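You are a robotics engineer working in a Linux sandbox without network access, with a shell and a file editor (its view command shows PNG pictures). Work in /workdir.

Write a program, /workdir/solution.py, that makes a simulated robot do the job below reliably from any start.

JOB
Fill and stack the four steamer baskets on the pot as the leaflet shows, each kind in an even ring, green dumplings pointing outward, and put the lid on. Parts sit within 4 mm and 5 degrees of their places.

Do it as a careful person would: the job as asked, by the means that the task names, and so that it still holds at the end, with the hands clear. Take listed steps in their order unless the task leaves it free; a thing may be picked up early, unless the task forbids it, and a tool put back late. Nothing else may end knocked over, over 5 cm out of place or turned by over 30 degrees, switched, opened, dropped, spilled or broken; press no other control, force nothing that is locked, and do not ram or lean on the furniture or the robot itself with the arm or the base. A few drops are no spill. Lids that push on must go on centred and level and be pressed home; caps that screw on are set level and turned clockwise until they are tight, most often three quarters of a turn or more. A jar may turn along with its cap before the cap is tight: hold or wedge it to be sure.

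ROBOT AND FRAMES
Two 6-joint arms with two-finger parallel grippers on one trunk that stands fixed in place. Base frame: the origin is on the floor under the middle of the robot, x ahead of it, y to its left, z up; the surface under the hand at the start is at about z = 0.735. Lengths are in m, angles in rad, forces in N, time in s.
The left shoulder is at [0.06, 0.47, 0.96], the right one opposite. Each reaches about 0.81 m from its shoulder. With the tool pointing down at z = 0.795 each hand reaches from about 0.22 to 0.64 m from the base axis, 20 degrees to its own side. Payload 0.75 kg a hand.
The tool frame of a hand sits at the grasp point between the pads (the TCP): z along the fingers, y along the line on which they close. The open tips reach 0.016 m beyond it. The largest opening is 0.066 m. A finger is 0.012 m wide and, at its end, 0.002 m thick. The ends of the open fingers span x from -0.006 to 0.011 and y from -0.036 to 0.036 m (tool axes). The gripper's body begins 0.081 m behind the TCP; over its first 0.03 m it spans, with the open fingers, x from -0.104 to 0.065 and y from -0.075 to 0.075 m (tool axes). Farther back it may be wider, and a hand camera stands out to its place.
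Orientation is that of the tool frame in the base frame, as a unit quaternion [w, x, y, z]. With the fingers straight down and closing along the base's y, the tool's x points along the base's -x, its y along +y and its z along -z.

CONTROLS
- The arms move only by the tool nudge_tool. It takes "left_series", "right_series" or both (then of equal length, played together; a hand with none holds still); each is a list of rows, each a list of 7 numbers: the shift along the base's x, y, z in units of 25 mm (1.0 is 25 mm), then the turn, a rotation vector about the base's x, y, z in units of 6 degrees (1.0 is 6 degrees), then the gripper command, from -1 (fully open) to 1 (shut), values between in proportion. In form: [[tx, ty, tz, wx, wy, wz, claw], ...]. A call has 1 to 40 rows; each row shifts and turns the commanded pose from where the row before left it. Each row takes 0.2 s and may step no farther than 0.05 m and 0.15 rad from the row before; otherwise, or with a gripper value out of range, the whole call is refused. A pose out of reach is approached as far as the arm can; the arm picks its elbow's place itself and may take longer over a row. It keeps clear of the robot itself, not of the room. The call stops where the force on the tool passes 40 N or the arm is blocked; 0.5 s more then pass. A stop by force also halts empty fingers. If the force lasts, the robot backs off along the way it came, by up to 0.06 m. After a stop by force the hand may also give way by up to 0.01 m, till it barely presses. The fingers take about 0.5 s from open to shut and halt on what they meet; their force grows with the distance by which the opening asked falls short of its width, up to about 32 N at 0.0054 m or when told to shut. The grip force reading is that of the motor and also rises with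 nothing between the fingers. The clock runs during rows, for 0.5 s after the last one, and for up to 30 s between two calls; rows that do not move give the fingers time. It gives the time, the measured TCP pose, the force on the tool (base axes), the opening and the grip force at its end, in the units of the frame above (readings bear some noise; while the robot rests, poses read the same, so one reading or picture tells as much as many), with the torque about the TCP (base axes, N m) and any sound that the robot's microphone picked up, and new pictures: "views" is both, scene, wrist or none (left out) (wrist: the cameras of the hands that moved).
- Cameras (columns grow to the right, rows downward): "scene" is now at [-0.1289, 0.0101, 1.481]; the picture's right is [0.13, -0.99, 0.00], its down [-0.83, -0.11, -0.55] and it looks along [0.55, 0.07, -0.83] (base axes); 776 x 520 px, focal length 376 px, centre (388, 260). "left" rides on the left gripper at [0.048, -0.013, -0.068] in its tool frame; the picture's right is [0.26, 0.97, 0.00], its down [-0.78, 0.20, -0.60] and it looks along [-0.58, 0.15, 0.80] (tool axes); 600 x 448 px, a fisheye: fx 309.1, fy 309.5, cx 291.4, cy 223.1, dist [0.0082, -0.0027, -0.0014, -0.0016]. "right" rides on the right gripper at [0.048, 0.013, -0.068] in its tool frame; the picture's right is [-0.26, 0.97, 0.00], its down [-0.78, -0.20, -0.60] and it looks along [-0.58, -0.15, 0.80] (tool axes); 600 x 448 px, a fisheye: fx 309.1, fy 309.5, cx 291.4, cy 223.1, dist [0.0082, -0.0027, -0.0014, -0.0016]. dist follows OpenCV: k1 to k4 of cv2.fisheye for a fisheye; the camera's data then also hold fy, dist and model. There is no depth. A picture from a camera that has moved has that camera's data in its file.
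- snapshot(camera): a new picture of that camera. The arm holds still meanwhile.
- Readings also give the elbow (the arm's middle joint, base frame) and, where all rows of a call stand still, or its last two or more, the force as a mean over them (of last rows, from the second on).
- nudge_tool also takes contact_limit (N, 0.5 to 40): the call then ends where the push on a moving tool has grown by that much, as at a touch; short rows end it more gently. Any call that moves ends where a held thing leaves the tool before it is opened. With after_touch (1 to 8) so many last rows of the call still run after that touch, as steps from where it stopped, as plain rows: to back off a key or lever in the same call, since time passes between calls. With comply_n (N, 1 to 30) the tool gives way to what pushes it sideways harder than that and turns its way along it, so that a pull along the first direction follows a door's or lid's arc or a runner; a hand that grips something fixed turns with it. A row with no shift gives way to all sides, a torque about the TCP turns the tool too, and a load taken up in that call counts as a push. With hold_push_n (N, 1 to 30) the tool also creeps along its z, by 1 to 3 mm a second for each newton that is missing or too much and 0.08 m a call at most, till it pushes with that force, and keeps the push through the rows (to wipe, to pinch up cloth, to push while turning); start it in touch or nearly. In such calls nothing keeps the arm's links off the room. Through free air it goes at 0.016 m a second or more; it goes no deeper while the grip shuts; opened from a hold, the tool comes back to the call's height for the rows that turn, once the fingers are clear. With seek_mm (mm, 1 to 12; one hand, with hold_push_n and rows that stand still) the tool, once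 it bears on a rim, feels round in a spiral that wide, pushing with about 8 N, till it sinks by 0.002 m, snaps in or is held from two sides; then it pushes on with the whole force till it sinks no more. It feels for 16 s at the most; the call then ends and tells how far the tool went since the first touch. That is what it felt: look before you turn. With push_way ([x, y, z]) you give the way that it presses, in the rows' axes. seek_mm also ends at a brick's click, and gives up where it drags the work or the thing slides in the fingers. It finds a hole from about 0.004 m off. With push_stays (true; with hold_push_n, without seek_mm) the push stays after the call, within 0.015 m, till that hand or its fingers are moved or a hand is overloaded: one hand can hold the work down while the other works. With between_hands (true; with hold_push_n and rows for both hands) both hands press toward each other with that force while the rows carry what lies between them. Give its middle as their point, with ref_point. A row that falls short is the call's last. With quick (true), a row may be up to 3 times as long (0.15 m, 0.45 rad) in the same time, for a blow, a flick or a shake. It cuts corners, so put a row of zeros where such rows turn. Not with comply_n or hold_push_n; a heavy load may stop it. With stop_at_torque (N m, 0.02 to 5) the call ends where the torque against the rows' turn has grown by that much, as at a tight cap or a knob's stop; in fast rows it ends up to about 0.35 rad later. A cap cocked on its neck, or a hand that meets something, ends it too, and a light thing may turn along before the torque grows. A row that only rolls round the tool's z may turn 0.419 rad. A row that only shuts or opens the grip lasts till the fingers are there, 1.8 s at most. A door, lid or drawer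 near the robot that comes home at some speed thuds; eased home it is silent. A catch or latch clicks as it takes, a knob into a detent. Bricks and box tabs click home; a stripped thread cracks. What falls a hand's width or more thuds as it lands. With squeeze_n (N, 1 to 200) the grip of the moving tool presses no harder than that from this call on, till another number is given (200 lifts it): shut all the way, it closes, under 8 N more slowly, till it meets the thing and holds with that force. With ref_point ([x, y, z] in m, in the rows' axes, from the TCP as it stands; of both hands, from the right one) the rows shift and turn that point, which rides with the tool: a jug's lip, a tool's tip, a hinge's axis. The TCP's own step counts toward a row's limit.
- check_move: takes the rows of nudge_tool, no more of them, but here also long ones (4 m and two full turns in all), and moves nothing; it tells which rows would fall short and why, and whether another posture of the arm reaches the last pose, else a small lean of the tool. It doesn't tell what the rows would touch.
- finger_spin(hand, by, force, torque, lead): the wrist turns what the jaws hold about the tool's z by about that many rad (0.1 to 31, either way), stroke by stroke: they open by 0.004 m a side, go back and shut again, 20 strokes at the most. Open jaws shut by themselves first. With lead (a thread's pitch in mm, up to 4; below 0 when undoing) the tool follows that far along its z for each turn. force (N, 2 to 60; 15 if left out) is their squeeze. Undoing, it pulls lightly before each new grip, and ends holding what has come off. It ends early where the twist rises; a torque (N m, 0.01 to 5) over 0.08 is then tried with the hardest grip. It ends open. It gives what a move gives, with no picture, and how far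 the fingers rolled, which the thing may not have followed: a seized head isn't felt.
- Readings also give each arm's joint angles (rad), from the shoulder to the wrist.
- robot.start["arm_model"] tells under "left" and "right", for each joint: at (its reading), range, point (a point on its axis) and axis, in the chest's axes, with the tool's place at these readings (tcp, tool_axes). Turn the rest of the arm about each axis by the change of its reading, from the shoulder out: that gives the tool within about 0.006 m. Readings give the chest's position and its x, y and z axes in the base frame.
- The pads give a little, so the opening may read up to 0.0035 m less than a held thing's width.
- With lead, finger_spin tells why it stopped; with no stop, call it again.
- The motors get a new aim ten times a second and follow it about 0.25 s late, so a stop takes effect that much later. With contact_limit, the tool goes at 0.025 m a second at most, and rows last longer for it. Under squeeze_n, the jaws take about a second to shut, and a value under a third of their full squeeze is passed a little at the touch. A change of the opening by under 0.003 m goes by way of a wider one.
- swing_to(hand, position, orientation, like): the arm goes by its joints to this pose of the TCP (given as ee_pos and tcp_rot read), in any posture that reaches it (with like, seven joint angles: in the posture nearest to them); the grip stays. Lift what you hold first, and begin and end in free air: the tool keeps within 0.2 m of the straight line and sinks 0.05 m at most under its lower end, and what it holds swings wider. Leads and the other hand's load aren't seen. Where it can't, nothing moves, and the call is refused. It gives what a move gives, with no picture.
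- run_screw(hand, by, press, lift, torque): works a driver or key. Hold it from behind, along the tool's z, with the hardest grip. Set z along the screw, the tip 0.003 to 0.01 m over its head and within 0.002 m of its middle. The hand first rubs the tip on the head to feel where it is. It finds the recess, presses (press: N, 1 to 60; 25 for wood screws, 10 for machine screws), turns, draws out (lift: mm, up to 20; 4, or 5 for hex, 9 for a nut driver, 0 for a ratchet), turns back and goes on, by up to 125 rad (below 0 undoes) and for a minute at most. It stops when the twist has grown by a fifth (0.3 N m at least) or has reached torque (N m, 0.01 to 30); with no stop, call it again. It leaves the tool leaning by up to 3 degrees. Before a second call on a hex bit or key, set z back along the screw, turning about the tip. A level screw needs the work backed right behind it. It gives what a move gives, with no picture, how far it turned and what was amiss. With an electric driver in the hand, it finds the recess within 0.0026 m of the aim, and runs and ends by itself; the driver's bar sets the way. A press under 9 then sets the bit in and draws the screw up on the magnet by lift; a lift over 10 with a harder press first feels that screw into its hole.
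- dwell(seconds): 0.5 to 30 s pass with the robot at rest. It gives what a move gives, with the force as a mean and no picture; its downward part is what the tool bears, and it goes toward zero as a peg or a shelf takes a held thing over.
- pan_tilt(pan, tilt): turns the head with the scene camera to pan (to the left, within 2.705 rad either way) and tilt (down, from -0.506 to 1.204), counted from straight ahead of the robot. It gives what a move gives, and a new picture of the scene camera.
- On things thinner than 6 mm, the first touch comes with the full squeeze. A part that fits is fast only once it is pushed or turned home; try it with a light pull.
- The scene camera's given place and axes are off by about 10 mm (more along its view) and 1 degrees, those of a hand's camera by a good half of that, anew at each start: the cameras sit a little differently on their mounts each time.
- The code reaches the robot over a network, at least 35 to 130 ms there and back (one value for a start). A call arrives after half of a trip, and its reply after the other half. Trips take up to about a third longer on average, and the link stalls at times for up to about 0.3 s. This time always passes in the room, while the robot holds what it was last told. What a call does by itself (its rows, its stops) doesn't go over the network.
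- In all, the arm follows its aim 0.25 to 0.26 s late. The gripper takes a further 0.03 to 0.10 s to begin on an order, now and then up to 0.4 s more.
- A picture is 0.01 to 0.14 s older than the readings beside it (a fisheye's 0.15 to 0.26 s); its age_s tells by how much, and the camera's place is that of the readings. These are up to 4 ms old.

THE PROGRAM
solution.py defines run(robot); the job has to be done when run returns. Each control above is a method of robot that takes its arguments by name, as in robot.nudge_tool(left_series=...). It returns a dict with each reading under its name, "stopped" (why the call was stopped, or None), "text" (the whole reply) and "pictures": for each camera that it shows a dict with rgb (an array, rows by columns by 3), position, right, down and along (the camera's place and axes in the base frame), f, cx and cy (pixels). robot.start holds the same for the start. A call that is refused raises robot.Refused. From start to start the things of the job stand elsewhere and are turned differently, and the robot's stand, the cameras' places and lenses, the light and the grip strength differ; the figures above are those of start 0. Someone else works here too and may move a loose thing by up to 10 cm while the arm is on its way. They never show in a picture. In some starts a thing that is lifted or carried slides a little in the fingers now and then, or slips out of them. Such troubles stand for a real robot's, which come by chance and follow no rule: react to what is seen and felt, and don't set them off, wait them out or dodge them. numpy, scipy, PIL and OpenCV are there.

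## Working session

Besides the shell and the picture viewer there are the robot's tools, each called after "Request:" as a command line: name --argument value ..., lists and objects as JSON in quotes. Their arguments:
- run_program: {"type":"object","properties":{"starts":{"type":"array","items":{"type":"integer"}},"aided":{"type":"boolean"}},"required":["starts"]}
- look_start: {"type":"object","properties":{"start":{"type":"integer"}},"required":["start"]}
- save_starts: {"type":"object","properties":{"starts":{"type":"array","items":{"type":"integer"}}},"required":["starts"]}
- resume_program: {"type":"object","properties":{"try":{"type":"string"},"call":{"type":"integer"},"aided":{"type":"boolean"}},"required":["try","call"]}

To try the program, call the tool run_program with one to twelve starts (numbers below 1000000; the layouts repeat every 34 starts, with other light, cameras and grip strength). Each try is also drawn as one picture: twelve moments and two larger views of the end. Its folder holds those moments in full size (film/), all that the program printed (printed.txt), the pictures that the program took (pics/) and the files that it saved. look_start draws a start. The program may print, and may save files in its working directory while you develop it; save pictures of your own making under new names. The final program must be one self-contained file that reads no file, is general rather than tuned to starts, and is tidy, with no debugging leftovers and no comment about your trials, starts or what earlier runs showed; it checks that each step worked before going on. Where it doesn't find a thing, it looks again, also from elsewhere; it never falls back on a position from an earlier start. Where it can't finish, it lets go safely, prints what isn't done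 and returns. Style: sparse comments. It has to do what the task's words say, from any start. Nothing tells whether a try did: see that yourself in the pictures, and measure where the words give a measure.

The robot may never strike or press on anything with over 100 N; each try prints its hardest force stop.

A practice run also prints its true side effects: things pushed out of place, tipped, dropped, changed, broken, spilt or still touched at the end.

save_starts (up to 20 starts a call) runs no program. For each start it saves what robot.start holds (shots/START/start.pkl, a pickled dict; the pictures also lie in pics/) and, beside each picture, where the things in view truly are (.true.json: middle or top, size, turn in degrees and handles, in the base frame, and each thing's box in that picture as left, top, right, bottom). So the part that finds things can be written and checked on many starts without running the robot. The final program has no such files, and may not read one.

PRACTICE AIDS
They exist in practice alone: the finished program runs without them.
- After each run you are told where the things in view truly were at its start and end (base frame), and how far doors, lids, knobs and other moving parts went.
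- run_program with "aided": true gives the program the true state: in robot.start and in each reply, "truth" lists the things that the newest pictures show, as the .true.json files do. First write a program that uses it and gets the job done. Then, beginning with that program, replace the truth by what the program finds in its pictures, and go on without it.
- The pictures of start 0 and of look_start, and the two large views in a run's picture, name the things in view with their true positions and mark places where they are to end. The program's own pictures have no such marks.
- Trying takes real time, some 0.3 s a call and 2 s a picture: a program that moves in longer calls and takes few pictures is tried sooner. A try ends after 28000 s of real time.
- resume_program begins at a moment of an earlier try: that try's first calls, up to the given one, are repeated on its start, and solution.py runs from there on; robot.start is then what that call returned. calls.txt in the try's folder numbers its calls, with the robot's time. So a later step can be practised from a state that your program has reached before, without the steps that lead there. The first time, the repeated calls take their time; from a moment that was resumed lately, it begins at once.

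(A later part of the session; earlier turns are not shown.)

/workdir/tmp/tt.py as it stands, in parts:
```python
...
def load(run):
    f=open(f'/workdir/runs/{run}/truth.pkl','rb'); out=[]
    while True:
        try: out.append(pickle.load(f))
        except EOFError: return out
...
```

```bash
cd /workdir; cat src/b_vision.py
```

```text
# ---------------------------------------------------------------- shapes

def lathe(profile):
    """Points on a round body, from (radius, height) pairs in mm."""
    return np.vstack([r * compass(36) + z * UP for r, z in profile]) / 1000


def dumpling_points():
    layers = [(13, 7, 0), (23.8, 12.8, 3), (25.3, 13.6, 7), (23.5, 12.8, 11), (21.7, 10.8, 15), (18.2, 8.5, 19)]
    body = [compass(36) * [length, width, 0] + z * UP for length, width, z in layers]
    crest = [(x * end, y, z) for x, z in ((8, 27.5), (15, 24.6), (20.6, 19.9)) for y in (-1.5, 1.5) for end in (-1, 1)]
    return np.vstack(body + crest) / 1000


@dataclass
class Food:
    count: int
    ring: float  # radius of the ring in the leaflet
    width: float
    points: np.ndarray
    colours: list  # weights on log RGB that are high on this kind and low around it
    signs: list  # weights on lightness, redness, yellowness and 1 that are all positive on this kind


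FOOD = {
    "bun": Food(3, 0.0390, 0.045,
                lathe([(16, 0), (21.3, 3), (22.6, 8), (22.6, 13), (21.6, 19), (18.2, 25), (11.6, 30), (4, 33)]),
                [(0.8, 0.4, -0.2), (-1, 0, 1.2)], [(1, 0, 0, -0.05), (0, 0, -2, 0.75), (0, -2, 0, 0.6)]),
    "cone": Food(4, 0.0418, 0.0385,
                 lathe([(16.8, 0), (18.7, 2), (19.2, 6), (18.6, 12), (16.4, 19), (13, 26), (9.2, 31), (2, 34)]),
                 [(-0.8, 1.2, -0.4)], [(0, 0, 1, -0.6), (0, 3, 0, 0)]),
    "dumpling": Food(4, 0.0397, 0.027, dumpling_points(), [(-1, 1.25, -0.25)], [(0, -2, 0, 0), (0, 0, 1, -0.15)]),
    "purse": Food(4, 0.0418, 0.034,
                  lathe([(12, 0), (16.1, 3), (17.1, 8), (16.5, 14), (15.5, 22), (17.1, 29.3), (8, 31)]),
                  [(0.8, -1.4, 0.6)], [(0, 1, -0.8, 0)]),
}
LIGHT = [(1 / 3, 1 / 3, 1 / 3)]
COLOURS = {"basket": [(1.0, 0.35, -0.35)], "lid": [(1.7, 0.6, -0.6)], "pot": LIGHT + [(-0.25, -0.25, -0.25)]}
# circles as (radius, height over the top edge, +1 if the lighter side is within)
CIRCLES = {
    "basket": [(0.0800, 0.0005, 1), (0.0720, -0.0005, -1)],
    "pot": [(0.0818, 0, 1), (0.0726, 0, -1)],
    "lid": [(0.0801, 0, 1)],
}
HEIGHT = {"basket": 0.055, "pot": 0.075, "lid": 0.022}
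LID_SEAM = [(0.0724, 0, 1), (0.0741, 0, -1)]  # a thin dark line
KNOB_TOP = 0.031
KNOB = lathe([(12.4, 20), (13.2, 25), (11.5, 28)])
FLOOR = 0.043  # below a basket's rim
FOOT = 0.007  # how far a basket sinks into the one below

# corners of a finger in the tool frame, y counted outward from half the opening
FINGER_TIP = np.array([(7.5, -.4, 16), (7.5, 1.1, 16), (-2.3, -.5, 16), (18.7, 23.8, -38.5), (-27.2, 6.2, -56)]) / 1000
FINGER_PARTS = [
    np.vstack([FINGER_TIP, np.array([(17, 5, -38), (-15, 22, -40)]) / 1000]),
    np.array([(x, y, z) for x, z in ((18, -38), (25, -44), (28, -52), (24, -64), (24, -75), (-21, -75), (-20, -56))
              for y in (4.5, 26.5)]) / 1000,
]


def silhouette(points, eye):
    middle = points.mean(0)
    ray = unit(middle - eye)
    across = unit(np.cross(ray, [0.3, 0.5, 0.8]))
    flat = (points - eye) @ np.array([across, np.cross(ray, across), ray]).T
    flat = 1000 * flat[:, :2] / flat[:, 2:]
    hull = cv2.convexHull(flat.astype(np.float32), returnPoints=False)[:, 0]
    hull = np.r_[hull, hull[0]]
    length = np.r_[0, np.cumsum(np.linalg.norm(np.diff(flat[hull], axis=0), axis=1))]
    stations = np.arange(64) * length[-1] / 64
    edge = np.stack([np.interp(stations, length, axis) for axis in points[hull].T], 1)
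    return edge, unit(np.roll(edge, 1, 0) - np.roll(edge, -1, 0)), unit(edge - middle)


@dataclass(eq=False)
class Thing:
    """p is the middle of the foot for food and of the top edge for a vessel."""
    kind: str
    p: np.ndarray
    R: np.ndarray = field(default_factory=lambda: np.eye(3))

    @property
    def yaw(self):
        return bearing(self.R[:, 0])

    @property
    def tilt(self):
        return np.arccos(np.clip(self.R[2, 2], -1, 1))

    @property
    def colours(self):
        return FOOD[self.kind].colours if self.kind in FOOD else COLOURS[self.kind]

    def moved(self, p, R):
        return Thing(self.kind, p + R @ self.p, R @ self.R)

    def seen_from(self, p, R):
        return Thing(self.kind, R.T @ (self.p - p), R.T @ self.R)

    def body(self):
        """Points on its surface."""
        if self.kind in FOOD:
            return FOOD[self.kind].points @ self.R.T + self.p
        return lathe([(80, 0), (80, -1000 * HEIGHT[self.kind]), (40, -1000 * HEIGHT[self.kind])]) @ self.R.T + self.p

    def outline(self, eye, fine=False):
        """Points and tangents of the edges seen from eye, with the direction to their darker side."""
        if self.kind in FOOD:
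            return silhouette(self.body(), eye)
        near_lid = self.kind == "lid" and np.linalg.norm(eye - self.p) < 0.3
        out = compass(90) @ self.R.T
        parts = [(self.p + r * out + z * self.R[:, 2], np.cross(self.R[:, 2], out), sign * out)
                 for r, z, sign in CIRCLES[self.kind] + (LID_SEAM if near_lid and fine else [])]
        if near_lid and not fine:
            edge, tangents, outward = silhouette(KNOB @ self.R.T + self.p, eye)
            parts.append((edge, tangents, -outward))
        return [np.vstack(part) for part in zip(*parts)]


# ---------------------------------------------------------------- pictures

def camera_axes(picture):
    return Rotation.from_matrix(np.array([picture["right"], picture["down"], picture["along"]]).T).as_matrix()


def sample(image, uv):
    flat = uv.reshape(-1, uv.shape[-2], 2).astype(np.float32)
    values = cv2.remap(image, flat, None, cv2.INTER_LINEAR, borderMode=cv2.BORDER_REPLICATE)
    return values.reshape(uv.shape[:-1] + image.shape[2:])


class View:
    def __init__(self, picture, pose=None):
        self.rgb = picture["rgb"]
        self.eye, self.axes = pose or (np.array(picture["position"]), camera_axes(picture))
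        self.focal = np.array([picture["f"], picture.get("fy", picture["f"])])
        self.centre = np.array([picture["cx"], picture["cy"]])
        self.fisheye = picture.get("dist")
        self.smooth = cv2.GaussianBlur(self.rgb.astype(np.float32), (0, 0), 0.8) + 10
        self.log = np.log(self.smooth)
        self.hidden = np.ones(self.rgb.shape[:2], np.float32)
        self.hidden[3:-3, 3:-3] = 0
        if self.fisheye is not None:
            v, u = np.indices(self.hidden.shape)
            self.hidden[np.hypot(u - self.centre[0], v - self.centre[1]) > 1.05 * self.focal[0]] = 1

    def project(self, points):
        q = (points - self.eye) @ self.axes
        if self.fisheye is None:
            return self.centre + self.focal * q[..., :2] / np.maximum(q[..., 2:], 1e-3)
        angle = np.arctan2(np.hypot(q[..., 0], q[..., 1]), q[..., 2])
        angle = angle * np.polyval(np.r_[self.fisheye[::-1], 1], np.minimum(angle ** 2, 2))
        return self.centre + self.focal * unit(q[..., :2]) * angle[..., None]

    def hide(self, corners, margin=3):
        """Marks the picture of a convex body as hidden."""
        share = np.linspace(0, 1, 7)[:, None, None, None]
        pixels = self.project((corners[:, None] * share + corners * (1 - share)).reshape(-1, 3))
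        hull = cv2.convexHull(np.clip(pixels, -2000, 2000).round().astype(np.int32))
        cv2.fillConvexPoly(self.hidden, hull, 1)
        cv2.polylines(self.hidden, [hull], True, 1, 2 * margin)

    def sees(self, points):
        return sample(self.hidden, self.project(points)) < 0.1

    def normals(self, points, tangents, outward, finest=0.0008):
        """Pixels of an outline, a step along its normal at each, and how many steps a shift of the point makes."""
        uv = self.project(points)
        slope = np.stack([self.project(points + step) - uv for step in 1e-5 * np.eye(3)], -1) / 1e-5
        normal = unit(np.einsum("nij,nj->ni", slope, tangents))[:, ::-1] * [1, -1]
        gain = np.einsum("ni,nij->nj", normal, slope)
        sign = np.sign((gain * outward).sum(1))[:, None]
        step = np.maximum(1, finest * np.linalg.norm(gain, axis=1, keepdims=True))
        return uv, normal * sign * step, gain * sign / step

    def edges(self, uv, normal, colours, reach):
        """Offset in steps and weight of the best edge along each normal."""
        steps = np.arange(-reach - 1, reach + 1.1, 0.5)
        line = uv[:, None] + normal[:, None] * steps[:, None]
        profile = sample(self.smooth, line)
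        profile = profile / profile.mean(1, keepdims=True) @ np.array(colours).T
        fall = (profile[:, :-2] - profile[:, 2:]).max(2)
        steps, rows = steps[1:-1], np.arange(len(uv))
        peak = (fall >= np.roll(fall, 1, 1)) & (fall >= np.roll(fall, -1, 1))
        merit = (np.minimum(fall, 0.15) + 0.2 * fall) * np.exp(-0.5 * (steps / reach) ** 2) * peak
        best = merit[:, 1:-1].argmax(1) + 1
        a, b, c = (fall[rows, best + k] for k in (-1, 0, 1))
        offset = steps[best] + 0.25 * np.clip((a - c) / np.minimum(a - 2 * b + c, -1e-6), -1, 1)
        visible = sample(self.hidden, np.stack([uv, uv + normal * offset[:, None]], 1)).max(1) < 0.1
        return offset, np.clip((b - 0.01) / 0.05, 0, 1) * peak[rows, best] * visible, visible

    def contrast(self, things, shifts, gap):
        """How well the outline of each thing meets edges after each shift."""
        log = cv2.GaussianBlur(self.log, (0, 0), gap * 0.7)
        scores = []
        for thing in things:
            points, tangents, outward = (part[::2] for part in thing.outline(self.eye))
            normal = self.normals(points, tangents, outward, 0)[1] * gap
            uv = self.project(points + shifts[:, None])
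            fall = ((sample(log, uv - normal) - sample(log, uv + normal)) @ np.array(thing.colours).T).max(2)
            seen = 1 - sample(self.hidden, uv)
            scores.append((np.tanh(fall / 0.2) * seen).sum(1) / np.maximum(seen.sum(1), 0.6 * len(points)))
        return np.array(scores)


@dataclass
class Fit:
    thing: Thing
    quality: float  # share of the visible outline that lies on an edge
    seen: float  # visible share of the outline
    spread: np.ndarray  # covariance of the shift and the turn

    @property
    def good(self):
        return self.quality > 0.55 and self.seen > 0.3


def refine(views, guess, freedom, reaches=(8, 5, 3, 2, 2)):
    """Fits a thing's outline to the edges in the views; freedom is the spread of its shift and turn."""
    freedom = np.diag(freedom) if np.ndim(freedom) == 1 else freedom
    x = np.zeros(freedom.shape[1])
    thing = guess
    for reach in reaches:
        parts = []
        for view in views:
            points, tangents, outward = thing.outline(view.eye, reach <= 3)
            uv, normal, gain = view.normals(points, tangents, outward)
            parts.append((np.c_[gain, np.cross(points - thing.p, gain)] @ freedom,
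                          *view.edges(uv, normal, thing.colours, reach)))
        J, offset, strength, visible = (np.concatenate(part) for part in zip(*parts))
        step = np.zeros(len(x))
        for scale in (1, 0.7, 0.5, 0.5, 0.5):
            weight = 0.5 * strength / (1 + ((offset - J @ step) / (scale * reach)) ** 2) ** 2
            H = (J.T * weight) @ J + np.eye(len(x))
            step = np.linalg.solve(H, (J.T * weight) @ offset - x)
        x = x + step
        change = freedom @ x
        thing = Thing(guess.kind, guess.p + change[:3], turn(change[3:]) @ guess.R)
    hits = (strength * (np.abs(offset - J @ step) < 1.3)).sum()
    return Fit(thing, hits / max(visible.sum(), 1), visible.sum() * len(views) / len(visible),
               freedom @ np.linalg.inv(H) @ freedom.T)


def resting(kind, height=0.001, tilt=0.0):
    return np.array([0.03, 0.03, height, tilt, tilt, 0.5 * (kind == "dumpling")])


def search(view, guess, radius, freedom):
    """Finds a thing within radius of the guess, at about its height."""
    scale = view.focal[0] / np.linalg.norm(guess.p - view.eye)
    pitch = max(0.002, 2.0 / scale, radius / 25)
    ticks = np.arange(-radius, radius + pitch / 2, pitch)
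    shifts = np.array([(x, y, 0) for x in ticks for y in ticks if np.hypot(x, y) <= radius])
    yaws = np.arange(8) * np.pi / 8 if guess.kind == "dumpling" else [0]
    turned = [Thing(guess.kind, guess.p, turn(yaw * UP) @ guess.R) for yaw in yaws]
    scores = view.contrast(turned, shifts, np.clip(0.8 * pitch * scale, 1.5, 4))
    scores -= 0.1 * np.linalg.norm(shifts, axis=1) / radius
    fits = []
    for _ in range(3):
        k, best = np.unravel_index(scores.argmax(), scores.shape)
        fits.append(refine([view], Thing(guess.kind, guess.p + shifts[best], turned[k].R), freedom))
        if fits[-1].quality > 0.8 and fits[-1].good:
            break
        scores[:, np.linalg.norm(shifts - shifts[best], axis=1) < 3 * pitch] = -1
    return max(fits, key=lambda fit: fit.quality * min(fit.seen, 0.6))


def finger(corners, side, width):
    return (corners + [0, width / 2, 0]) * [1, side, 1]


def finger_edges(width):
    inner, outer, back, knee, root = FINGER_TIP
    points, tangents, outward = [], [], []
    for side in (-1, 1):
        for a, b, shares, out in ((outer, knee, np.linspace(0.04, 0.7, 20), (1, 0.5, 0.5)),
                                  (inner, back, np.linspace(0.25, 0.75, 6), (0, -1, 1)),
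                                  (back, root, np.linspace(0.04, 0.6, 20), (-1, -1, 0.3))):
            points.append(finger(a + (b - a) * shares[:, None], side, width))
            tangents.append(np.tile(unit(b - a) * [1, side, 1], (len(shares), 1)))
            outward.append(np.tile(np.array(out) * [1, side, 1], (len(shares), 1)))
    return np.vstack(points), np.vstack(tangents), np.vstack(outward)


def locate_eye(pictures, eye, axes, width):
    """Where a hand's camera sits in the tool frame, from the dark fingers that are the same in all pictures."""
    brightest = np.max([picture["rgb"] for picture in pictures], 0)
    view = View(dict(pictures[0], rgb=brightest), (eye, axes))
    points, tangents, outward = finger_edges(width)
    normal = view.normals(points, tangents, outward, 0)[1]
    light = cv2.GaussianBlur(view.log.mean(2), (0, 0), 2)
    ticks = np.arange(-0.022, 0.0221, 0.002)
    shifts = np.stack(np.meshgrid(ticks, ticks, ticks), -1).reshape(-1, 3)
    uv = view.project(points - shifts[:, None])
    score = np.tanh(2 * (sample(light, uv + 5 * normal) - sample(light, uv - 5 * normal))).sum(1)
    view.eye = eye + shifts[score.argmax()]
    twist, stiffness = np.zeros(3), 150
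    for reach in (8, 6, 4, 2, 2):
        uv, normal, gain = view.normals(points, tangents, outward, 0)
        offset, weight, _ = view.edges(uv, normal, -np.array(LIGHT), reach)
        root = np.sqrt(weight / (1 + (offset / reach * 2) ** 2))
        J = -np.c_[gain, np.cross(points - view.eye, gain)] * root[:, None]
        step = np.linalg.lstsq(np.vstack([J, stiffness * np.eye(6)[3:]]), np.r_[offset * root, -stiffness * twist],
                               rcond=None)[0]
        twist += step[3:]
        view.eye, view.axes = view.eye + step[:3], turn(twist) @ axes
    return view.eye, view.axes, np.mean(weight * (np.abs(offset) < 1.5))


# ---------------------------------------------------------------- finding things

CELL = 0.0025
GRID = np.stack(np.meshgrid(np.arange(0.15, 0.85, CELL), np.arange(-0.6, 0.8, CELL), [0.0], indexing="ij"), -1)[:, :, 0]
WARMTH = np.array([1, 0, -1.0])
RIM_OVER_MAT = np.array([0.5, 0.29, -0.1])


def cells_near(p, radius):
    return np.hypot(GRID[..., 0] - p[0], GRID[..., 1] - p[1]) < radius


def from_above(view, z):
    uv = view.project(GRID + z * UP)
    return sample(view.log, uv), 1 - sample(view.hidden, uv)


def ring_scores(view, kind, z):
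    """For each cell, how well a level vessel with its top edge at z fits there."""
    log, seen = from_above(view, z)
    image = (log @ np.array(Thing(kind, UP).colours[0])).astype(np.float32)
    slope = np.stack(np.gradient(image), -1)
    slope *= (seen / np.sqrt((slope ** 2).sum(2) + 0.03 ** 2))[..., None]
    offsets = np.stack(np.indices((81, 81)), -1) * CELL - 40 * CELL
    radius = np.linalg.norm(offsets, axis=2)
    band = sum(sign * np.exp(-0.5 * ((radius - r) / 0.0018) ** 2) for r, _, sign in CIRCLES[kind])
    kernel = -unit(offsets) * (band / np.abs(band).sum())[..., None]
    return sum(cv2.filter2D(slope[..., k], -1, kernel[..., k], borderType=cv2.BORDER_CONSTANT) for k in (0, 1))


def disc_colour(view, centre, inner, outer, percentile=50):
    points = centre + np.linspace(inner, outer, 6)[:, None, None] * compass(24)
    seen = view.sees(points)
    return np.percentile(sample(view.log, view.project(points))[seen], percentile, 0) if seen.any() else np.full(3, np.nan)


def looks_right(view, vessel):
    """The pot isn't wooden, and only the lid has a dark knob."""
    inside, rim = disc_colour(view, vessel.p, 0.03, 0.065), disc_colour(view, vessel.p, 0.0745, 0.0775)
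    knob = (inside - disc_colour(view, vessel.p + KNOB_TOP * UP, 0, 0.007, 75))[1] > 0.32
    return ((inside + rim) @ WARMTH > 0.6) != (vessel.kind == "pot") and knob == (vessel.kind == "lid")


def distinct(fits, spacing):
    """The things of the best fits that keep their distance from each other, the best first."""
    kept = []
    for fit in sorted(fits, key=lambda fit: -fit.quality * min(fit.seen, 0.7)):
        if all(apart(fit.thing.p, other.p) > spacing for other in kept):
            kept.append(fit.thing)
    return kept


def find_vessels(views, kind, z=None, least=0.6):
    z = MAT + HEIGHT[kind] if z is None else z
    fits = []
    for view in views:
        scores = ring_scores(view, kind, z)
        for _ in range(10):
            cell = np.unravel_index(scores.argmax(), scores.shape)
            if scores[cell] < 0.15:
                break
            guess = Thing(kind, GRID[cell] + z * UP)
            scores[cells_near(GRID[cell], 0.04)] = 0
            fit = max(refine([view], guess, resting(kind, 0.008, 0.04), (3, 2, 2)),
                      refine([view], guess, resting(kind, 0.012, 0.12), (8, 6, 4, 3, 2, 2)), key=lambda f: f.quality)
            if fit.quality > least and fit.seen > 0.5 and abs(fit.thing.p[2] - z) < 0.03 and looks_right(view, fit.thing):
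                fits.append(fit)
    return distinct(fits, 0.14)


def slat_angle(view, basket):
    """The direction of a basket's slats, and how clearly they show (0 to 1)."""
    ticks = np.arange(-0.045, 0.0451, 0.001)
    flat = np.stack(np.meshgrid(ticks, ticks, [-FLOOR], indexing="ij"), -1)[:, :, 0]
    points = flat @ basket.R.T + basket.p
    at_rim = points + (view.eye - points) * FLOOR / ((view.eye - basket.p) @ basket.R[:, 2] + FLOOR)
    plain = view.sees(points) & (np.linalg.norm(at_rim - basket.p, axis=2) < 0.068)
    dx, dy = np.gradient(cv2.GaussianBlur(sample(view.log, view.project(points))[..., 0], (0, 0), 1))
    squares = (dx + 1j * dy) ** 2 * cv2.erode(plain.astype(np.uint8), np.ones((5, 5)))
    return basket.yaw + np.angle(squares.sum()) / 2 + np.pi / 2, abs(squares.sum()) / (np.abs(squares).sum() + 0.5)


def lacing(views, basket, yaw):
    """How much the outer wall looks laced at yaw and at a third of a turn either way."""
    total = 0.0
    for view in views:
        for angle in yaw + np.arange(3) * 2 * np.pi / 3:
            wall = basket.p + 0.08 * way(angle + np.radians(np.arange(-12, 12.1, 0.5)))
            wall = wall - np.linspace(0.008, 0.035, 10)[:, None, None] * UP
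            if unit(view.eye - wall[5, 24]) @ way(angle) > 0.2 and view.sees(wall).all():
                shade = np.median(sample(view.log, view.project(wall))[..., 0], 0)
                dip = np.minimum(shade[:-10], shade[10:]) - shade[5:-5]
                total += np.clip(np.minimum(dip[:-16], dip[16:]).max(), 0, 0.1)
    return total


def handle_angle(view, pot):
    """The direction of the line through the pot's handles, and how clearly they show."""
    bar = [(0.094, y, -0.019) for y in np.linspace(-0.016, 0.016, 7)]
    legs = [(x, y, -0.019) for x in np.linspace(0.083, 0.091, 4) for y in (-0.021, 0.021)]
    handle = np.array(bar + legs)
    across = np.array([(0.005, 0, 0)] * len(bar) + [(0, 0.005, 0)] * len(legs))
    yaws = np.radians(np.arange(0, 360, 0.5))
    turns = np.array([turn(yaw * UP).T for yaw in yaws])
    middle, a, b = (sample(view.log, view.project((handle + k * across) @ turns + pot.p)).mean(2) for k in (0, 1, -1))
    points = handle @ turns
    at_rim = points + (view.eye - pot.p - points) * 0.019 / (view.eye[2] - pot.p[2] + 0.019)
    plain = view.sees(points + pot.p) & (np.linalg.norm(at_rim, axis=2) > 0.084)
    dark = (np.tanh(5 * np.maximum(np.minimum(a, b) - middle, 0)) * plain).mean(1)
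    score = dark + np.roll(dark, len(yaws) // 2)
    return yaws[score.argmax()], score.max()


@dataclass
class Field:
    """The part of the mat with the food, between the box at its right and the leaflet at its back."""
    front: float
    back: float
    right: float
    left: float  # of the leaflet

    @property
    def cells(self):
        x, y = GRID[..., 0], GRID[..., 1]
        return (x > self.front - 0.035) & (x < np.where(y > self.left, 0.78, self.back)) & (y > self.right - 0.015)


def find_field(view, lid, pot):
    log = from_above(view, MAT)[0]
    x, y = GRID[:, 0, 0], GRID[0, :, 1]
    rows, columns = (x > lid.p[0] - 0.04) & (x < pot.p[0]), (y < pot.p[1] - 0.14) & (y > pot.p[1] - 0.36)
    off = log - np.median(log[rows][:, columns].reshape(-1, 3), 0)
    grey = np.abs(off - off.mean(2, keepdims=True)).max(2) < 0.1
    mat, paper = grey & (np.abs(off.mean(2)) < 0.42), grey & (off.mean(2) > 0.2)

    def edge(share, ticks):
        outside = np.convolve(share < 0.25, np.ones(3), "valid") == 3
        return ticks[outside.argmax() if outside.any() else -1]

    near, beside = x < x[rows].mean(), y < y[columns].mean()
    white = np.pad(paper[:, columns].mean(1), 30, mode="edge")
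    rise = np.convolve(white, np.r_[np.linspace(0.3, 1, 30), 0, -np.linspace(1, 0.3, 30)], "valid")
    back = x[~near][rise[~near].argmax()]
    sheet = paper[(x > back) & (x < back + 0.15)].mean(0)
    return Field(edge(mat[near][:, columns].mean(1)[::-1], x[near][::-1]), back,
                 edge(mat[rows][:, beside].mean(0)[::-1], y[beside][::-1]), edge(sheet[~beside], y[~beside]))


def likeness(kind, off):
    """How much colours, counted from that of the mat, look like this kind of food."""
    traits = np.stack([off.mean(-1), off[..., 0] - off[..., 1], off[..., 1] - off[..., 2], np.ones(off.shape[:-1])], -1)
    return np.clip((traits @ np.array(FOOD[kind].signs).T).min(-1), -0.05, 0.5)


def find_food(view, kind, allowed, z=MAT, ground=None):
    """The pieces of a kind that stand on the allowed cells at height z."""
    log, seen = from_above(view, z + 0.016)
    if not (allowed & (seen > 0.5)).any():
        return []
    level = likeness(kind, log - (np.median(log[allowed & (seen > 0.5)], 0) if ground is None else ground))
    level = cv2.GaussianBlur(np.nan_to_num(level * seen).astype(np.float32), (0, 0), 0.006 / CELL) * allowed
    fits = []
    for _ in range(FOOD[kind].count + 8):
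        cell = np.unravel_index(level.argmax(), level.shape)
        if level[cell] < 0.14:
            break
        near = cells_near(GRID[cell], 0.03)
        middle = np.average(GRID[near], 0, np.maximum(level[near] - 0.7 * level[cell], 0))
        level[near] = 0
        fit = search(view, Thing(kind, middle + z * UP), 0.012, resting(kind, 0.01))
        if fit.good and allowed[cells_near(fit.thing.p, 0.008)].all():
            fits.append(fit)
    return distinct(fits, 0.02)
```

View /workdir/tmp/b5.png

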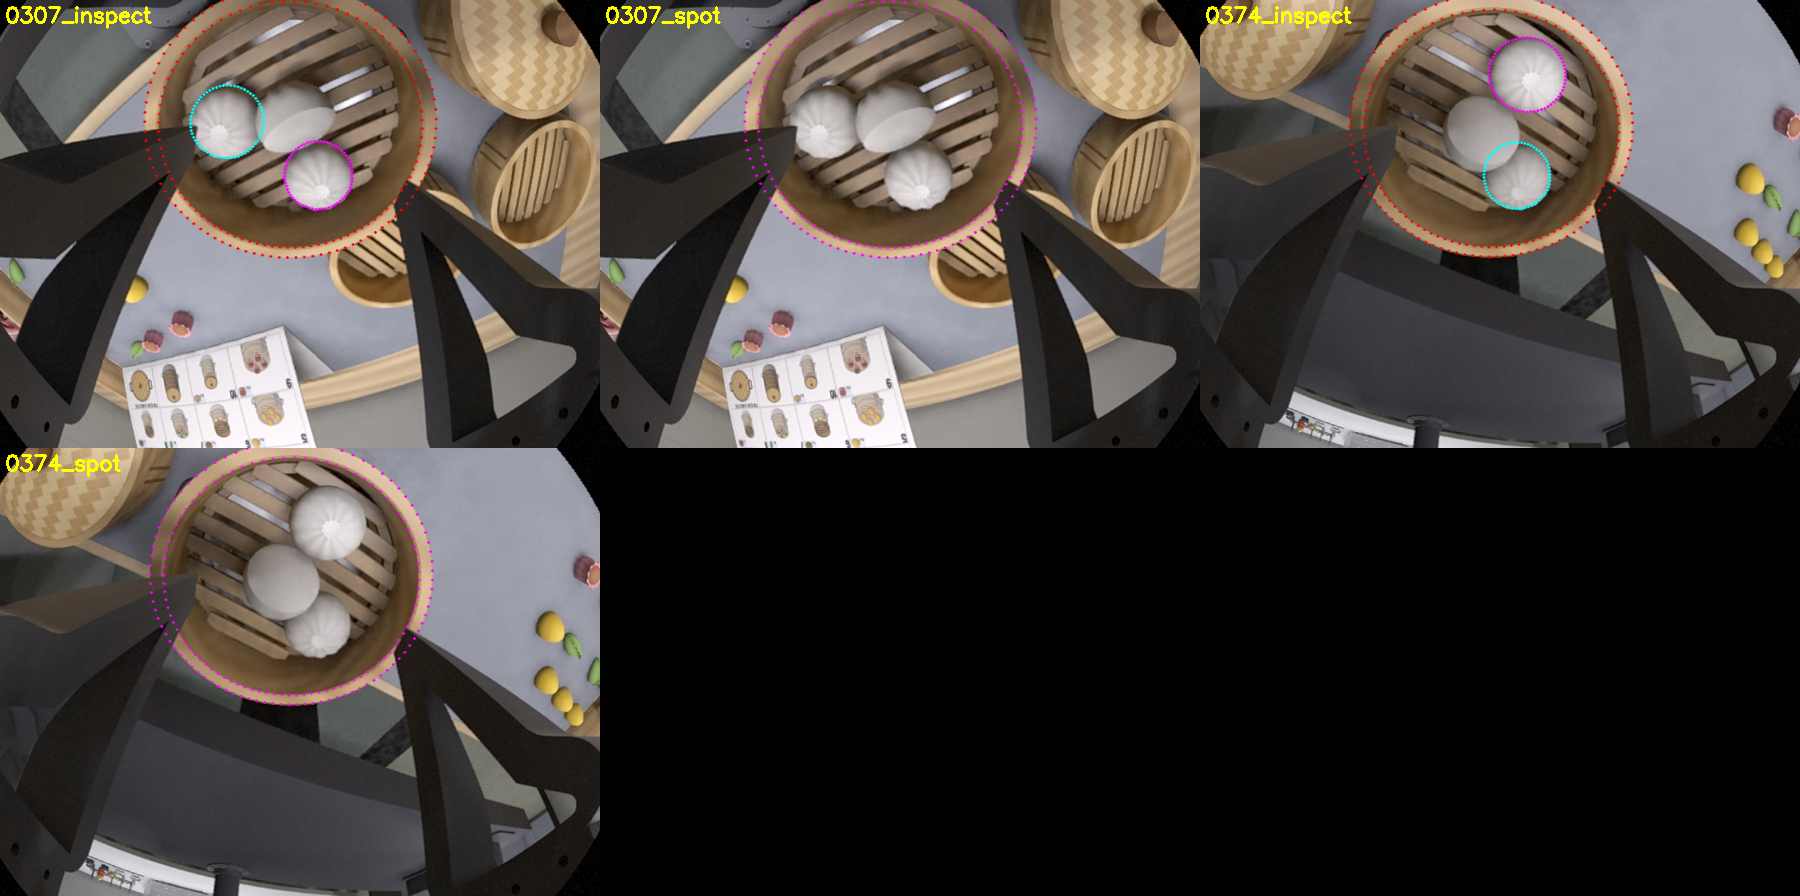

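View /workdir/tmp/b10.png

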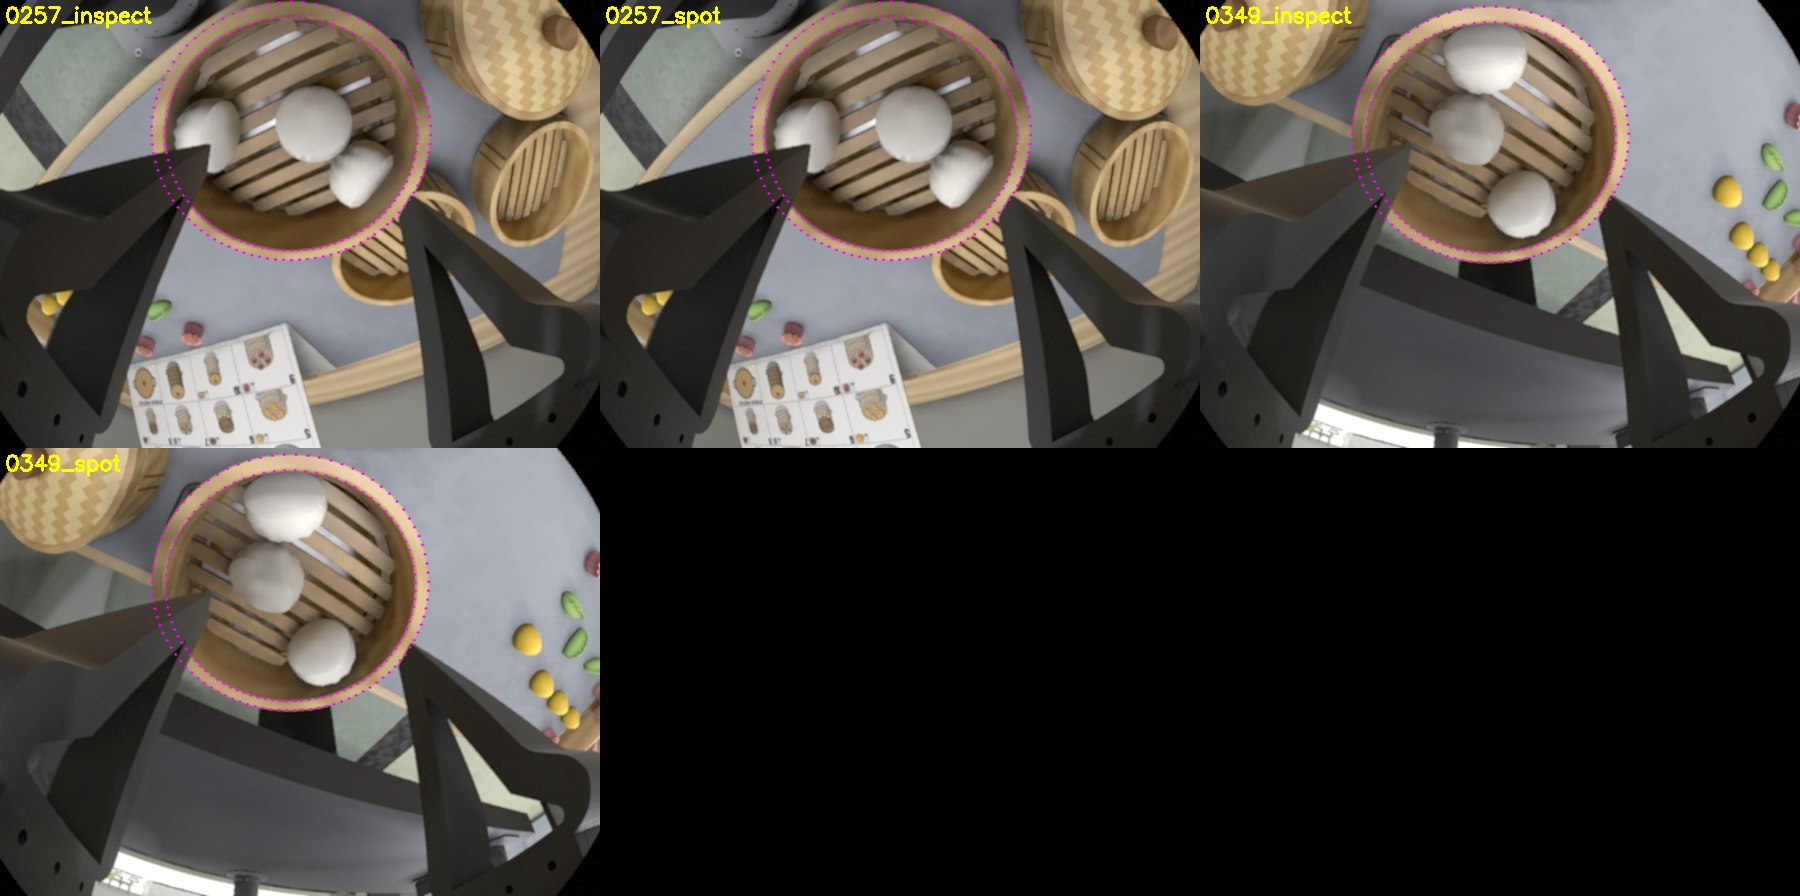

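View /workdir/tmp/b26.png

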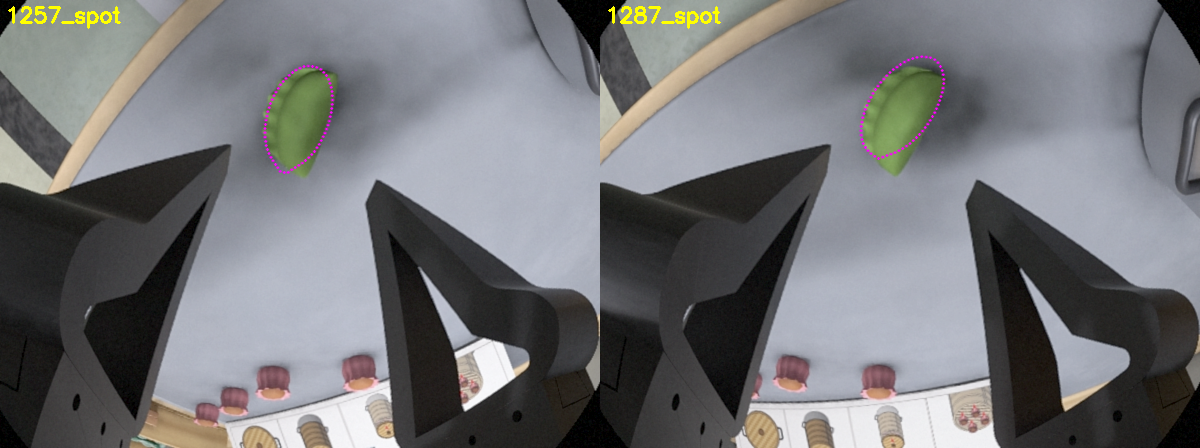

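```bash
cd /workdir; cat src/a_geom.py src/e_room.py src/t_debug.py build.py; cat > tmp/tilts.py <<'E'
import glob,sys
sys.path.insert(0,'tmp')
from tt import load
for d in sorted(glob.glob('runs/0[2-4]*_start*')):
    try: L=load(d[5:])
    except Exception: continue
    seen={}
    for c,T in L:
        for t in T:
            if any(k in t['name'] for k in ('bun','cone','dumpl','purse','yellow','pink','green')) and (t.get('tilt') or 0)>45:
                seen.setdefault((t['name'],t['tilt']//4*4,(t.get('centre') or t.get('top'))[2]),[]).append(c)
    s=[(k,v[0],len(v)) for k,v in seen.items() if len(v)>5]
    if s: print(d,s)
E
python3 tmp/tilts.py | cut -c1-600
```

```text
"""Fills and stacks four steamer baskets on their pot and puts the lid on."""
from contextlib import suppress
from dataclasses import dataclass, field

import cv2
import numpy as np
from scipy.optimize import least_squares
from scipy.spatial.transform import Rotation

UP = np.array([0.0, 0.0, 1.0])
MAT = 0.747
OPEN = 0.066


class Mishap(Exception):
    """A step didn't work and may be tried again."""


class GiveUp(Exception):
    pass


# ---------------------------------------------------------------- geometry

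def turn(vector):
    return cv2.Rodrigues(np.array(vector, float))[0]


def rotvec(matrix):
    return Rotation.from_matrix(matrix).as_rotvec()


def wrap(angle, period=2 * np.pi):
    return (angle + period / 2) % period - period / 2


def unit(v):
    return v / (np.linalg.norm(v, axis=-1, keepdims=True) + 1e-12)


def way(angle):
    return np.stack([np.cos(angle), np.sin(angle), np.zeros_like(angle)], -1)


def bearing(v):
    return np.arctan2(v[1], v[0])


def apart(a, b):
    return np.hypot(a[0] - b[0], a[1] - b[1])


def at_height(p, z):
    return np.array([p[0], p[1], z])


def compass(count):
    return way(np.arange(count) * 2 * np.pi / count)


def facing(yaw, lean=0.0):
    """Fingers down and the camera looking along yaw; lean swings the tips that way."""
    return turn(yaw * UP) @ turn([0, -lean, 0]) @ np.diag([-1.0, 1.0, -1.0])


# ---------------------------------------------------------------- keeping clear

def block(xs, ys, zs):
    return np.array([(x, y, z) for x in xs for y in ys for z in zs]) / 1000


HAND_BODY = np.vstack([block((-28, 0, 28), range(-78, 79, 26), (-78, -110, -140)),
                       block((-107, -80, -54), (-30, 0, 30), (-78, -110, -140)),
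                       block((45, 68), (-33, -11, 11, 33), (-58, -81, -110, -140))])
LEAFLET_LEAN, LEAFLET_TOP, BOX_TOP = 0.5, 1.02, 0.81
WALLS = (-0.335, 1.055)  # the table's ends, counted from the right edge of the mat


def hand_points(width):
    depth = np.linspace(0, 0.09, 10)
    return np.vstack([HAND_BODY] + [
        np.c_[x, side * (width / 2 + y), 0.018 - depth] for side in (-1, 1)
        for x in (-0.0023 - 0.34 * np.minimum(depth, 0.072), 0.0075 + 0.21 * depth)
        for y in (0.09 * depth, 0.0011 + 0.42 * np.minimum(depth, 0.058))])


def tubes(thing):
    """Upright tubes round a thing, as x, y, inner radius, outer radius and top."""
    along = thing.R[:, 0]
    parts = {
        "basket": [(0, 0.072, 0.08, 0.08 * np.sin(thing.tilt))],
        "pot": [(0, 0.072, 0.082, 0), (0.076, -1, 0.027, -0.012), (-0.076, -1, 0.027, -0.012)],
        "lid": [(0, -1, 0.08, 0.006), (0, -1, 0.05, 0.014), (0, -1, 0.015, KNOB_TOP)],
        "bun": [(0, -1, 0.023, 0.022), (0, -1, 0.017, 0.033)],
        "cone": [(0, -1, 0.0195, 0.018), (0, -1, 0.015, 0.034)],
        "dumpling": [(shift, -1, 0.0135, 0.027) for shift in (-0.012, 0, 0.012)],
        "purse": [(0, -1, 0.0175, 0.031)],
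    }[thing.kind]
    return [(*(thing.p + shift * along)[:2], inner, outer, thing.p[2] + top) for shift, inner, outer, top in parts]


def outside(*gaps):
    """Signed distance from a body that is bounded by surfaces at these signed distances."""
    return np.linalg.norm(np.maximum(gaps, 0), axis=0) + np.minimum(np.max(gaps, 0), 0)


class Room:
    """What stands on the table, and the ways round it."""

    def __init__(self):
        self.things = []
        self.field = None
        self.attempt = 0  # later attempts at a step choose more freely, so as not to fail in the same way

    def of_kind(self, *kinds):
        return [thing for thing in self.things if thing.kind in kinds]

    def distances(self, points, skip=()):
        x, y, z = points.T
        gaps = [z - MAT + 0.008]
        if self.field:
            leaflet = (self.field.back - x) * np.cos(LEAFLET_LEAN) + (z - MAT) * np.sin(LEAFLET_LEAN)
            gaps += [outside(leaflet, y - self.field.left, z - LEAFLET_TOP),
                     outside(y - self.field.right + 0.008, z - BOX_TOP),
                     y - self.field.right - WALLS[0], self.field.right + WALLS[1] - y]
        shapes = [tube for thing in self.things if thing not in skip for tube in tubes(thing)]
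        if shapes:
            cx, cy, inner, outer, top = np.array(shapes).T[:, :, None]
            radius = np.hypot(x - cx, y - cy)
            gaps += list(outside(np.maximum(radius - outer, inner - radius), z - top))
        return np.min(gaps, 0)

    def gap(self, arm, q, points, skip, p=None):
        """How far the points of the tool and the forearm stay from everything."""
        here, R, _, pivots = arm.hand(q)
        shift = 0 if p is None else p - here
        links = np.vstack([np.linspace(pivots[2], pivots[4], 8), np.linspace(pivots[4], here - 0.14 * R[:, 2], 3)])
        gaps = self.distances(np.vstack([links, here + points @ R.T]) + shift, skip)
        return min(gaps[:len(links)].min() - 0.04, gaps[len(links):].min())

    def choose(self, arm, options, points, skip=()):
        """Of options (cost, poses), the poses of the cheapest one that is in reach and clear, or None."""
        best, least = None, np.inf
        whims = 0.15 * self.attempt * np.random.default_rng(self.attempt).random(len(options))
        options = [(cost + whim, poses) for whim, (cost, poses) in zip(whims, options)]
        for cost, poses in sorted(options, key=lambda option: option[0]):
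            if cost >= least:
                break
            aims = [arm.joints(*pose) for pose in poses]
            if any(q is None for q in aims):
                continue
            gap = min(self.gap(arm, q, points, skip) for q in aims)
            strain = 2 * max(abs(aims[-1][5]) - 2.8, 0) + 3 * max(0.35 - aims[-1][4], 0) + \
                max(6 * max(0.58 - q[2], 0) + 40 * max(q[1] - 1.16, 0) for q in aims)
            cost += 150 * max(0.01 - gap, 0) + 0.04 * abs(aims[0][5] - arm.q[5]) + strain
            if gap > 0.0005 and cost < least:
                best, least = poses, cost
        return best

    def route(self, arm, p, R):
        """Poses that lead to this one, straight or over what is in the way."""
        points = hand_points(max(arm.width, arm.opening))
        if arm.held:
            body = arm.held.body()[::3]
            points = np.vstack([points, body, body + (0.006 if arm.held.kind in FOOD else 0.016) * UP])  # it may slide
        goal = arm.joints(p, R)
        if goal is None:
            raise Mishap(f"a place is out of the {arm.side} arm's reach")
        wanted = min(0.018, self.gap(arm, arm.q, points, ()), self.gap(arm, goal, points, ())) - 0.002
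        routes = [[(p, R)]] + [[arm.pulled_in(at_height(arm.p, z), arm.R), arm.pulled_in(at_height(p, z), R), (p, R)]
                               for z in np.arange(max(arm.p[2], p[2]), 1.2, 0.02)]
        best, widest = None, min(0.003, wanted)
        for poses in routes:
            stations = [(arm.p, arm.q)] + [(pose[0], arm.joints(*pose)) for pose in poses]
            if any(q is None for _, q in stations):
                continue
            gap = min(self.gap(arm, qa + (qb - qa) * share, points, (), a + (b - a) * share)
                      for (a, qa), (b, qb) in zip(stations, stations[1:])
                      for share in np.linspace(0, 1, int(np.linalg.norm(b - a) / 0.015 + np.abs(qb - qa).max() / 0.2) + 2))
            if gap >= wanted:
                return poses
            if gap > widest:
                best, widest = poses, gap
        if best is None:
            raise Mishap(f"the {arm.side} arm has no clear way")
        return best




# ======== debugging tail
import os, pickle, time, traceback, functools
_LOG = []; _T = dict(t=0, calls=0, pics=0, depth=0, truth=None)
def _say(s): open('trace.txt', 'a').write('%6.0f c%d %s%s\n' % (_T['t'], _T['calls'], '  ' * _T['depth'], s))
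def _f(x): return ' '.join('%.1f' % v for v in np.ravel(x))
def _d(a):
    if isinstance(a, Thing): return '%s(%s y%.1f t%.1f)' % (a.kind, _f(a.p * 1000), np.degrees(a.yaw), np.degrees(a.tilt))
    if isinstance(a, Arm): return a.side[0]
    if isinstance(a, View): return 'v%s' % getattr(a, 'no', '?')
    if isinstance(a, (list, tuple)) and len(a) < 6: return '[' + ','.join(map(_d, a)) + ']'
    if isinstance(a, np.ndarray): return _f(a * 1000) if a.size == 3 else '..'
    if isinstance(a, float): return '%.3f' % a
    return str(a)[:30] if not isinstance(a, (list, tuple)) else '[%d]' % len(a)
class _Robot:
    def __init__(s, r): s.r = r; s.start = r.start; s.Refused = r.Refused
    def __getattr__(s, n):
        if n.startswith('__') or n == 'r': raise AttributeError(n)
        def call(**k):
            o = getattr(s.r, n)(**k); _T['calls'] += 1; _T['t'] = o.get('t', _T['t']); _T['reply'] = o
            if o.get('truth'): _T['truth'] = o['truth']; pickle.dump((_T['calls'], o['truth']), open('truth.pkl', 'ab'))
            if o.get('stopped') or 'sound' in str(o.get('text', '')).lower() or o.get('sound'): _say('!! %s | %s' % (o.get('stopped'), o.get('sound') or ''))
            for p in (o.get('pictures') or {}).values(): p['no'] = _T['calls']
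            return o
        return call
    def __getstate__(s): return {'x': 1}
_vi = View.__init__
def _view_init(s, picture, pose=None): _vi(s, picture, pose); s.no = picture.get('no'); s.picture = picture
View.__init__ = _view_init
def _keep(v, things, tag):
    os.makedirs('dbg', exist_ok=True)
    pickle.dump(dict(pic=dict(v.picture, rgb=cv2.imencode('.png', v.rgb)[1]), pose=(v.eye, v.axes), hidden=cv2.imencode('.png', v.hidden.astype(np.uint8))[1], things=[(t.kind, t.p, t.R) for t in things]), open('dbg/%04d_%s.pkl' % (v.no, tag), 'wb'))
_refine = refine
def refine(views, guess, *a, **k):
    f = _refine(views, guess, *a, **k); _T['fit'] = f; _T['view'] = views[0]
    import sys
    who = sys._getframe(1).f_code.co_name
    if who in ('spot', 'pick_vessel', 'place', 'check_hold', 'check_host') and len(views) == 1:
        _say('fit v%s %s q%.2f s%.2f d[%s] t%.1f' % (views[0].no, guess.kind, f.quality, f.seen, _f((f.thing.p - guess.p) * 1000), np.degrees(f.thing.tilt))); _keep(views[0], [guess, f.thing], who.strip('<>'))
    return f
def _wrap(cls, name):
    fn = getattr(cls, name)
    @functools.wraps(fn)
    def w(self, *a, **k):
        _say('%s %s' % (name, ' '.join(_d(x) for x in a))); _T['depth'] += 1
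        try: r = fn(self, *a, **k)
        except Exception as e: _say('EXC %r' % e); raise
        finally: _T['depth'] -= 1
        if name == 'look_down_on': _say('  -> ' + _d(a[0])); _T['last'] = r
        if name == 'check_hold': h = a[0].held; _T['held'] = _T.get('hold' + a[0].side, h); _say('  -> %s rot[%s]' % (_f(h.p * 1000), _f(np.degrees(rotvec(h.R @ _T['held'].R.T)))) + ' was ' + _f(_T['held'].p * 1000))
        if name == 'find_handles': _say('  -> ' + _d(self.pot) + ' %.2f' % handle_angle(_T['last'], self.pot)[1])
        if name == 'take': _T['held'] = a[0].held; _T['hold' + a[0].side] = a[0].held; _say('  -> width %.1f force %.1f' % (a[0].width * 1000, _T['reply'][a[0].side + '_grip_force']))
        if name == 'inspect':
            sl = self.slots(a[0]); _keep(_T['last'], self.filling + [self.stack[-1]], 'inspect')
            _say('  -> ' + ' | '.join('%s %.1f' % (_f((p.p - s.p) * 1000), np.degrees(wrap(p.yaw - s.yaw, np.pi))) for p in self.filling for s in [min(sl, key=lambda s: apart(s.p, p.p))]))
        if name == 'note_food': _keep(a[0][0], r, 'food'); _say('  -> ' + ' '.join('%s%d' % (k, sum(p.kind == k for p in r)) for k in FOOD))
        return r
    setattr(cls, name, w)
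for _n in 'survey note_food look_down_on check_hold take let_go pick put_down inspect place pick_vessel put_vessel move_vessel drag_pot recover find_handles'.split():
    if hasattr(Job, _n): _wrap(Job, _n)
_move = Arm.move
_lead = Arm.lead
def _ld(self, *a):
    try: _lead(self, *a)
    finally: _T.setdefault('zs', []).append(self.p[2])
Arm.lead = _ld
def _mv(self, *poses, **k):
    c = _T['calls']; _T['zs'] = []
    try: return _move(self, *poses, **k)
    finally: _say('mv %s n%d to %s err[%s] rot%.1f F[%s] w%.1f q4,5,6[%s] calls%d %s' % (self.side[0], len(poses), _f(poses[-1][0] * 1000), _f((self.p - poses[-1][0]) * 1000), np.degrees(np.linalg.norm(rotvec(self.R @ poses[-1][1].T))), ' '.join('%.0f' % x for x in self.force), self.width * 1000, _f(self.q[3:]), _T['calls'] - c, _f((np.array(_T['zs']) - poses[-1][0][2]) * 1000) if len(_T['zs']) > 3 else ''))
Arm.move = _mv
_ms = Arm.mean_squeeze
def _msq(self, *a):
    r = _ms(self, *a); _say('sq ask %.2f w %.1f f %.1f z %.1f' % (self.opening * 1000, self.width * 1000, r, self.p[2] * 1000)); return r
Arm.mean_squeeze = _msq
def _state(job):
    import io
    class P(pickle.Pickler):
        def persistent_id(s, o): return o.__name__ if isinstance(o, type) and o.__name__ in ('Job', 'Arm', 'Head', 'Room', 'Thing', 'Field', '_Robot') else 'view' if isinstance(o, View) else None
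    b = io.BytesIO(); P(b).dump(job); return b.getvalue()
def run(robot):
    robot = _Robot(robot); cfg = CONFIG; first = 0
    if cfg.get('resume'):
        class U(pickle.Unpickler):
            def persistent_load(s, n): return None if n == 'view' else globals()[n]
        import io
        first, _T['calls'], blob = cfg['resume']; job = U(io.BytesIO(blob)).load()
        job.room.attempt = 0
        job.robot = job.left.robot = job.right.robot = job.head.robot = robot
    else: job = Job(robot)
    steps = list(job.steps())
    if cfg.get('exp'): return experiment(job)
    try:
        for done, (name, step) in enumerate(steps):
            if done < first: continue
            if done >= cfg.get('until', 99): break
            _say('==== %d %s' % (done, name)); pickle.dump((done, _T['calls'], _state(job)), open('state%d.pkl' % done, 'wb'))
            step()
        else: print('DONE', round(_T['t']))
        pickle.dump((done, _T['calls'], _state(job)), open('state%d.pkl' % done, 'wb')) if done == cfg.get('until') else job.withdraw()
    except Exception as e:
        _say(traceback.format_exc()); print('FAILED at', name, repr(e))
import sys,glob,pickle
src=''.join(open(f).read() for f in sorted(glob.glob('/workdir/src/[a-s]_*.py')))
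if sys.argv[1:]!=['final']:
    cfg={}
    for a in sys.argv[1:]:
        k,v=a.split('=')
        if k=='resume':
            r,n=v.split(':'); d=glob.glob(f'/workdir/runs/{r}')[0]; cfg[k]=pickle.load(open(f'{d}/state{n}.pkl','rb')); print('try',d.split('/')[-1],'call',cfg[k][1])
        else: cfg[k]=eval(v)
    src+='\nCONFIG = %r\n'%cfg+open('/workdir/src/t_debug.py').read()
open('/workdir/solution.py','w').write(src); compile(src,'s','exec')
runs/043_start10 [(('frozen white bun', 140, 0.763), 142, 12), (('frozen white bun', 140, 0.843), 161, 198), (('frozen white bun', 124, 0.845), 193, 174), (('frozen white bun', 112, 0.847), 247, 120)]
runs/043_start26 [(('frozen green dumpling', 116, 0.756), 1214, 72)]
runs/043_start5 [(('frozen white bun', 140, 0.763), 183, 22), (('frozen white bun', 140, 0.843), 211, 40), (('frozen white bun', 132, 0.845), 253, 12), (('frozen white bun', 128, 0.845), 264, 123)]
```

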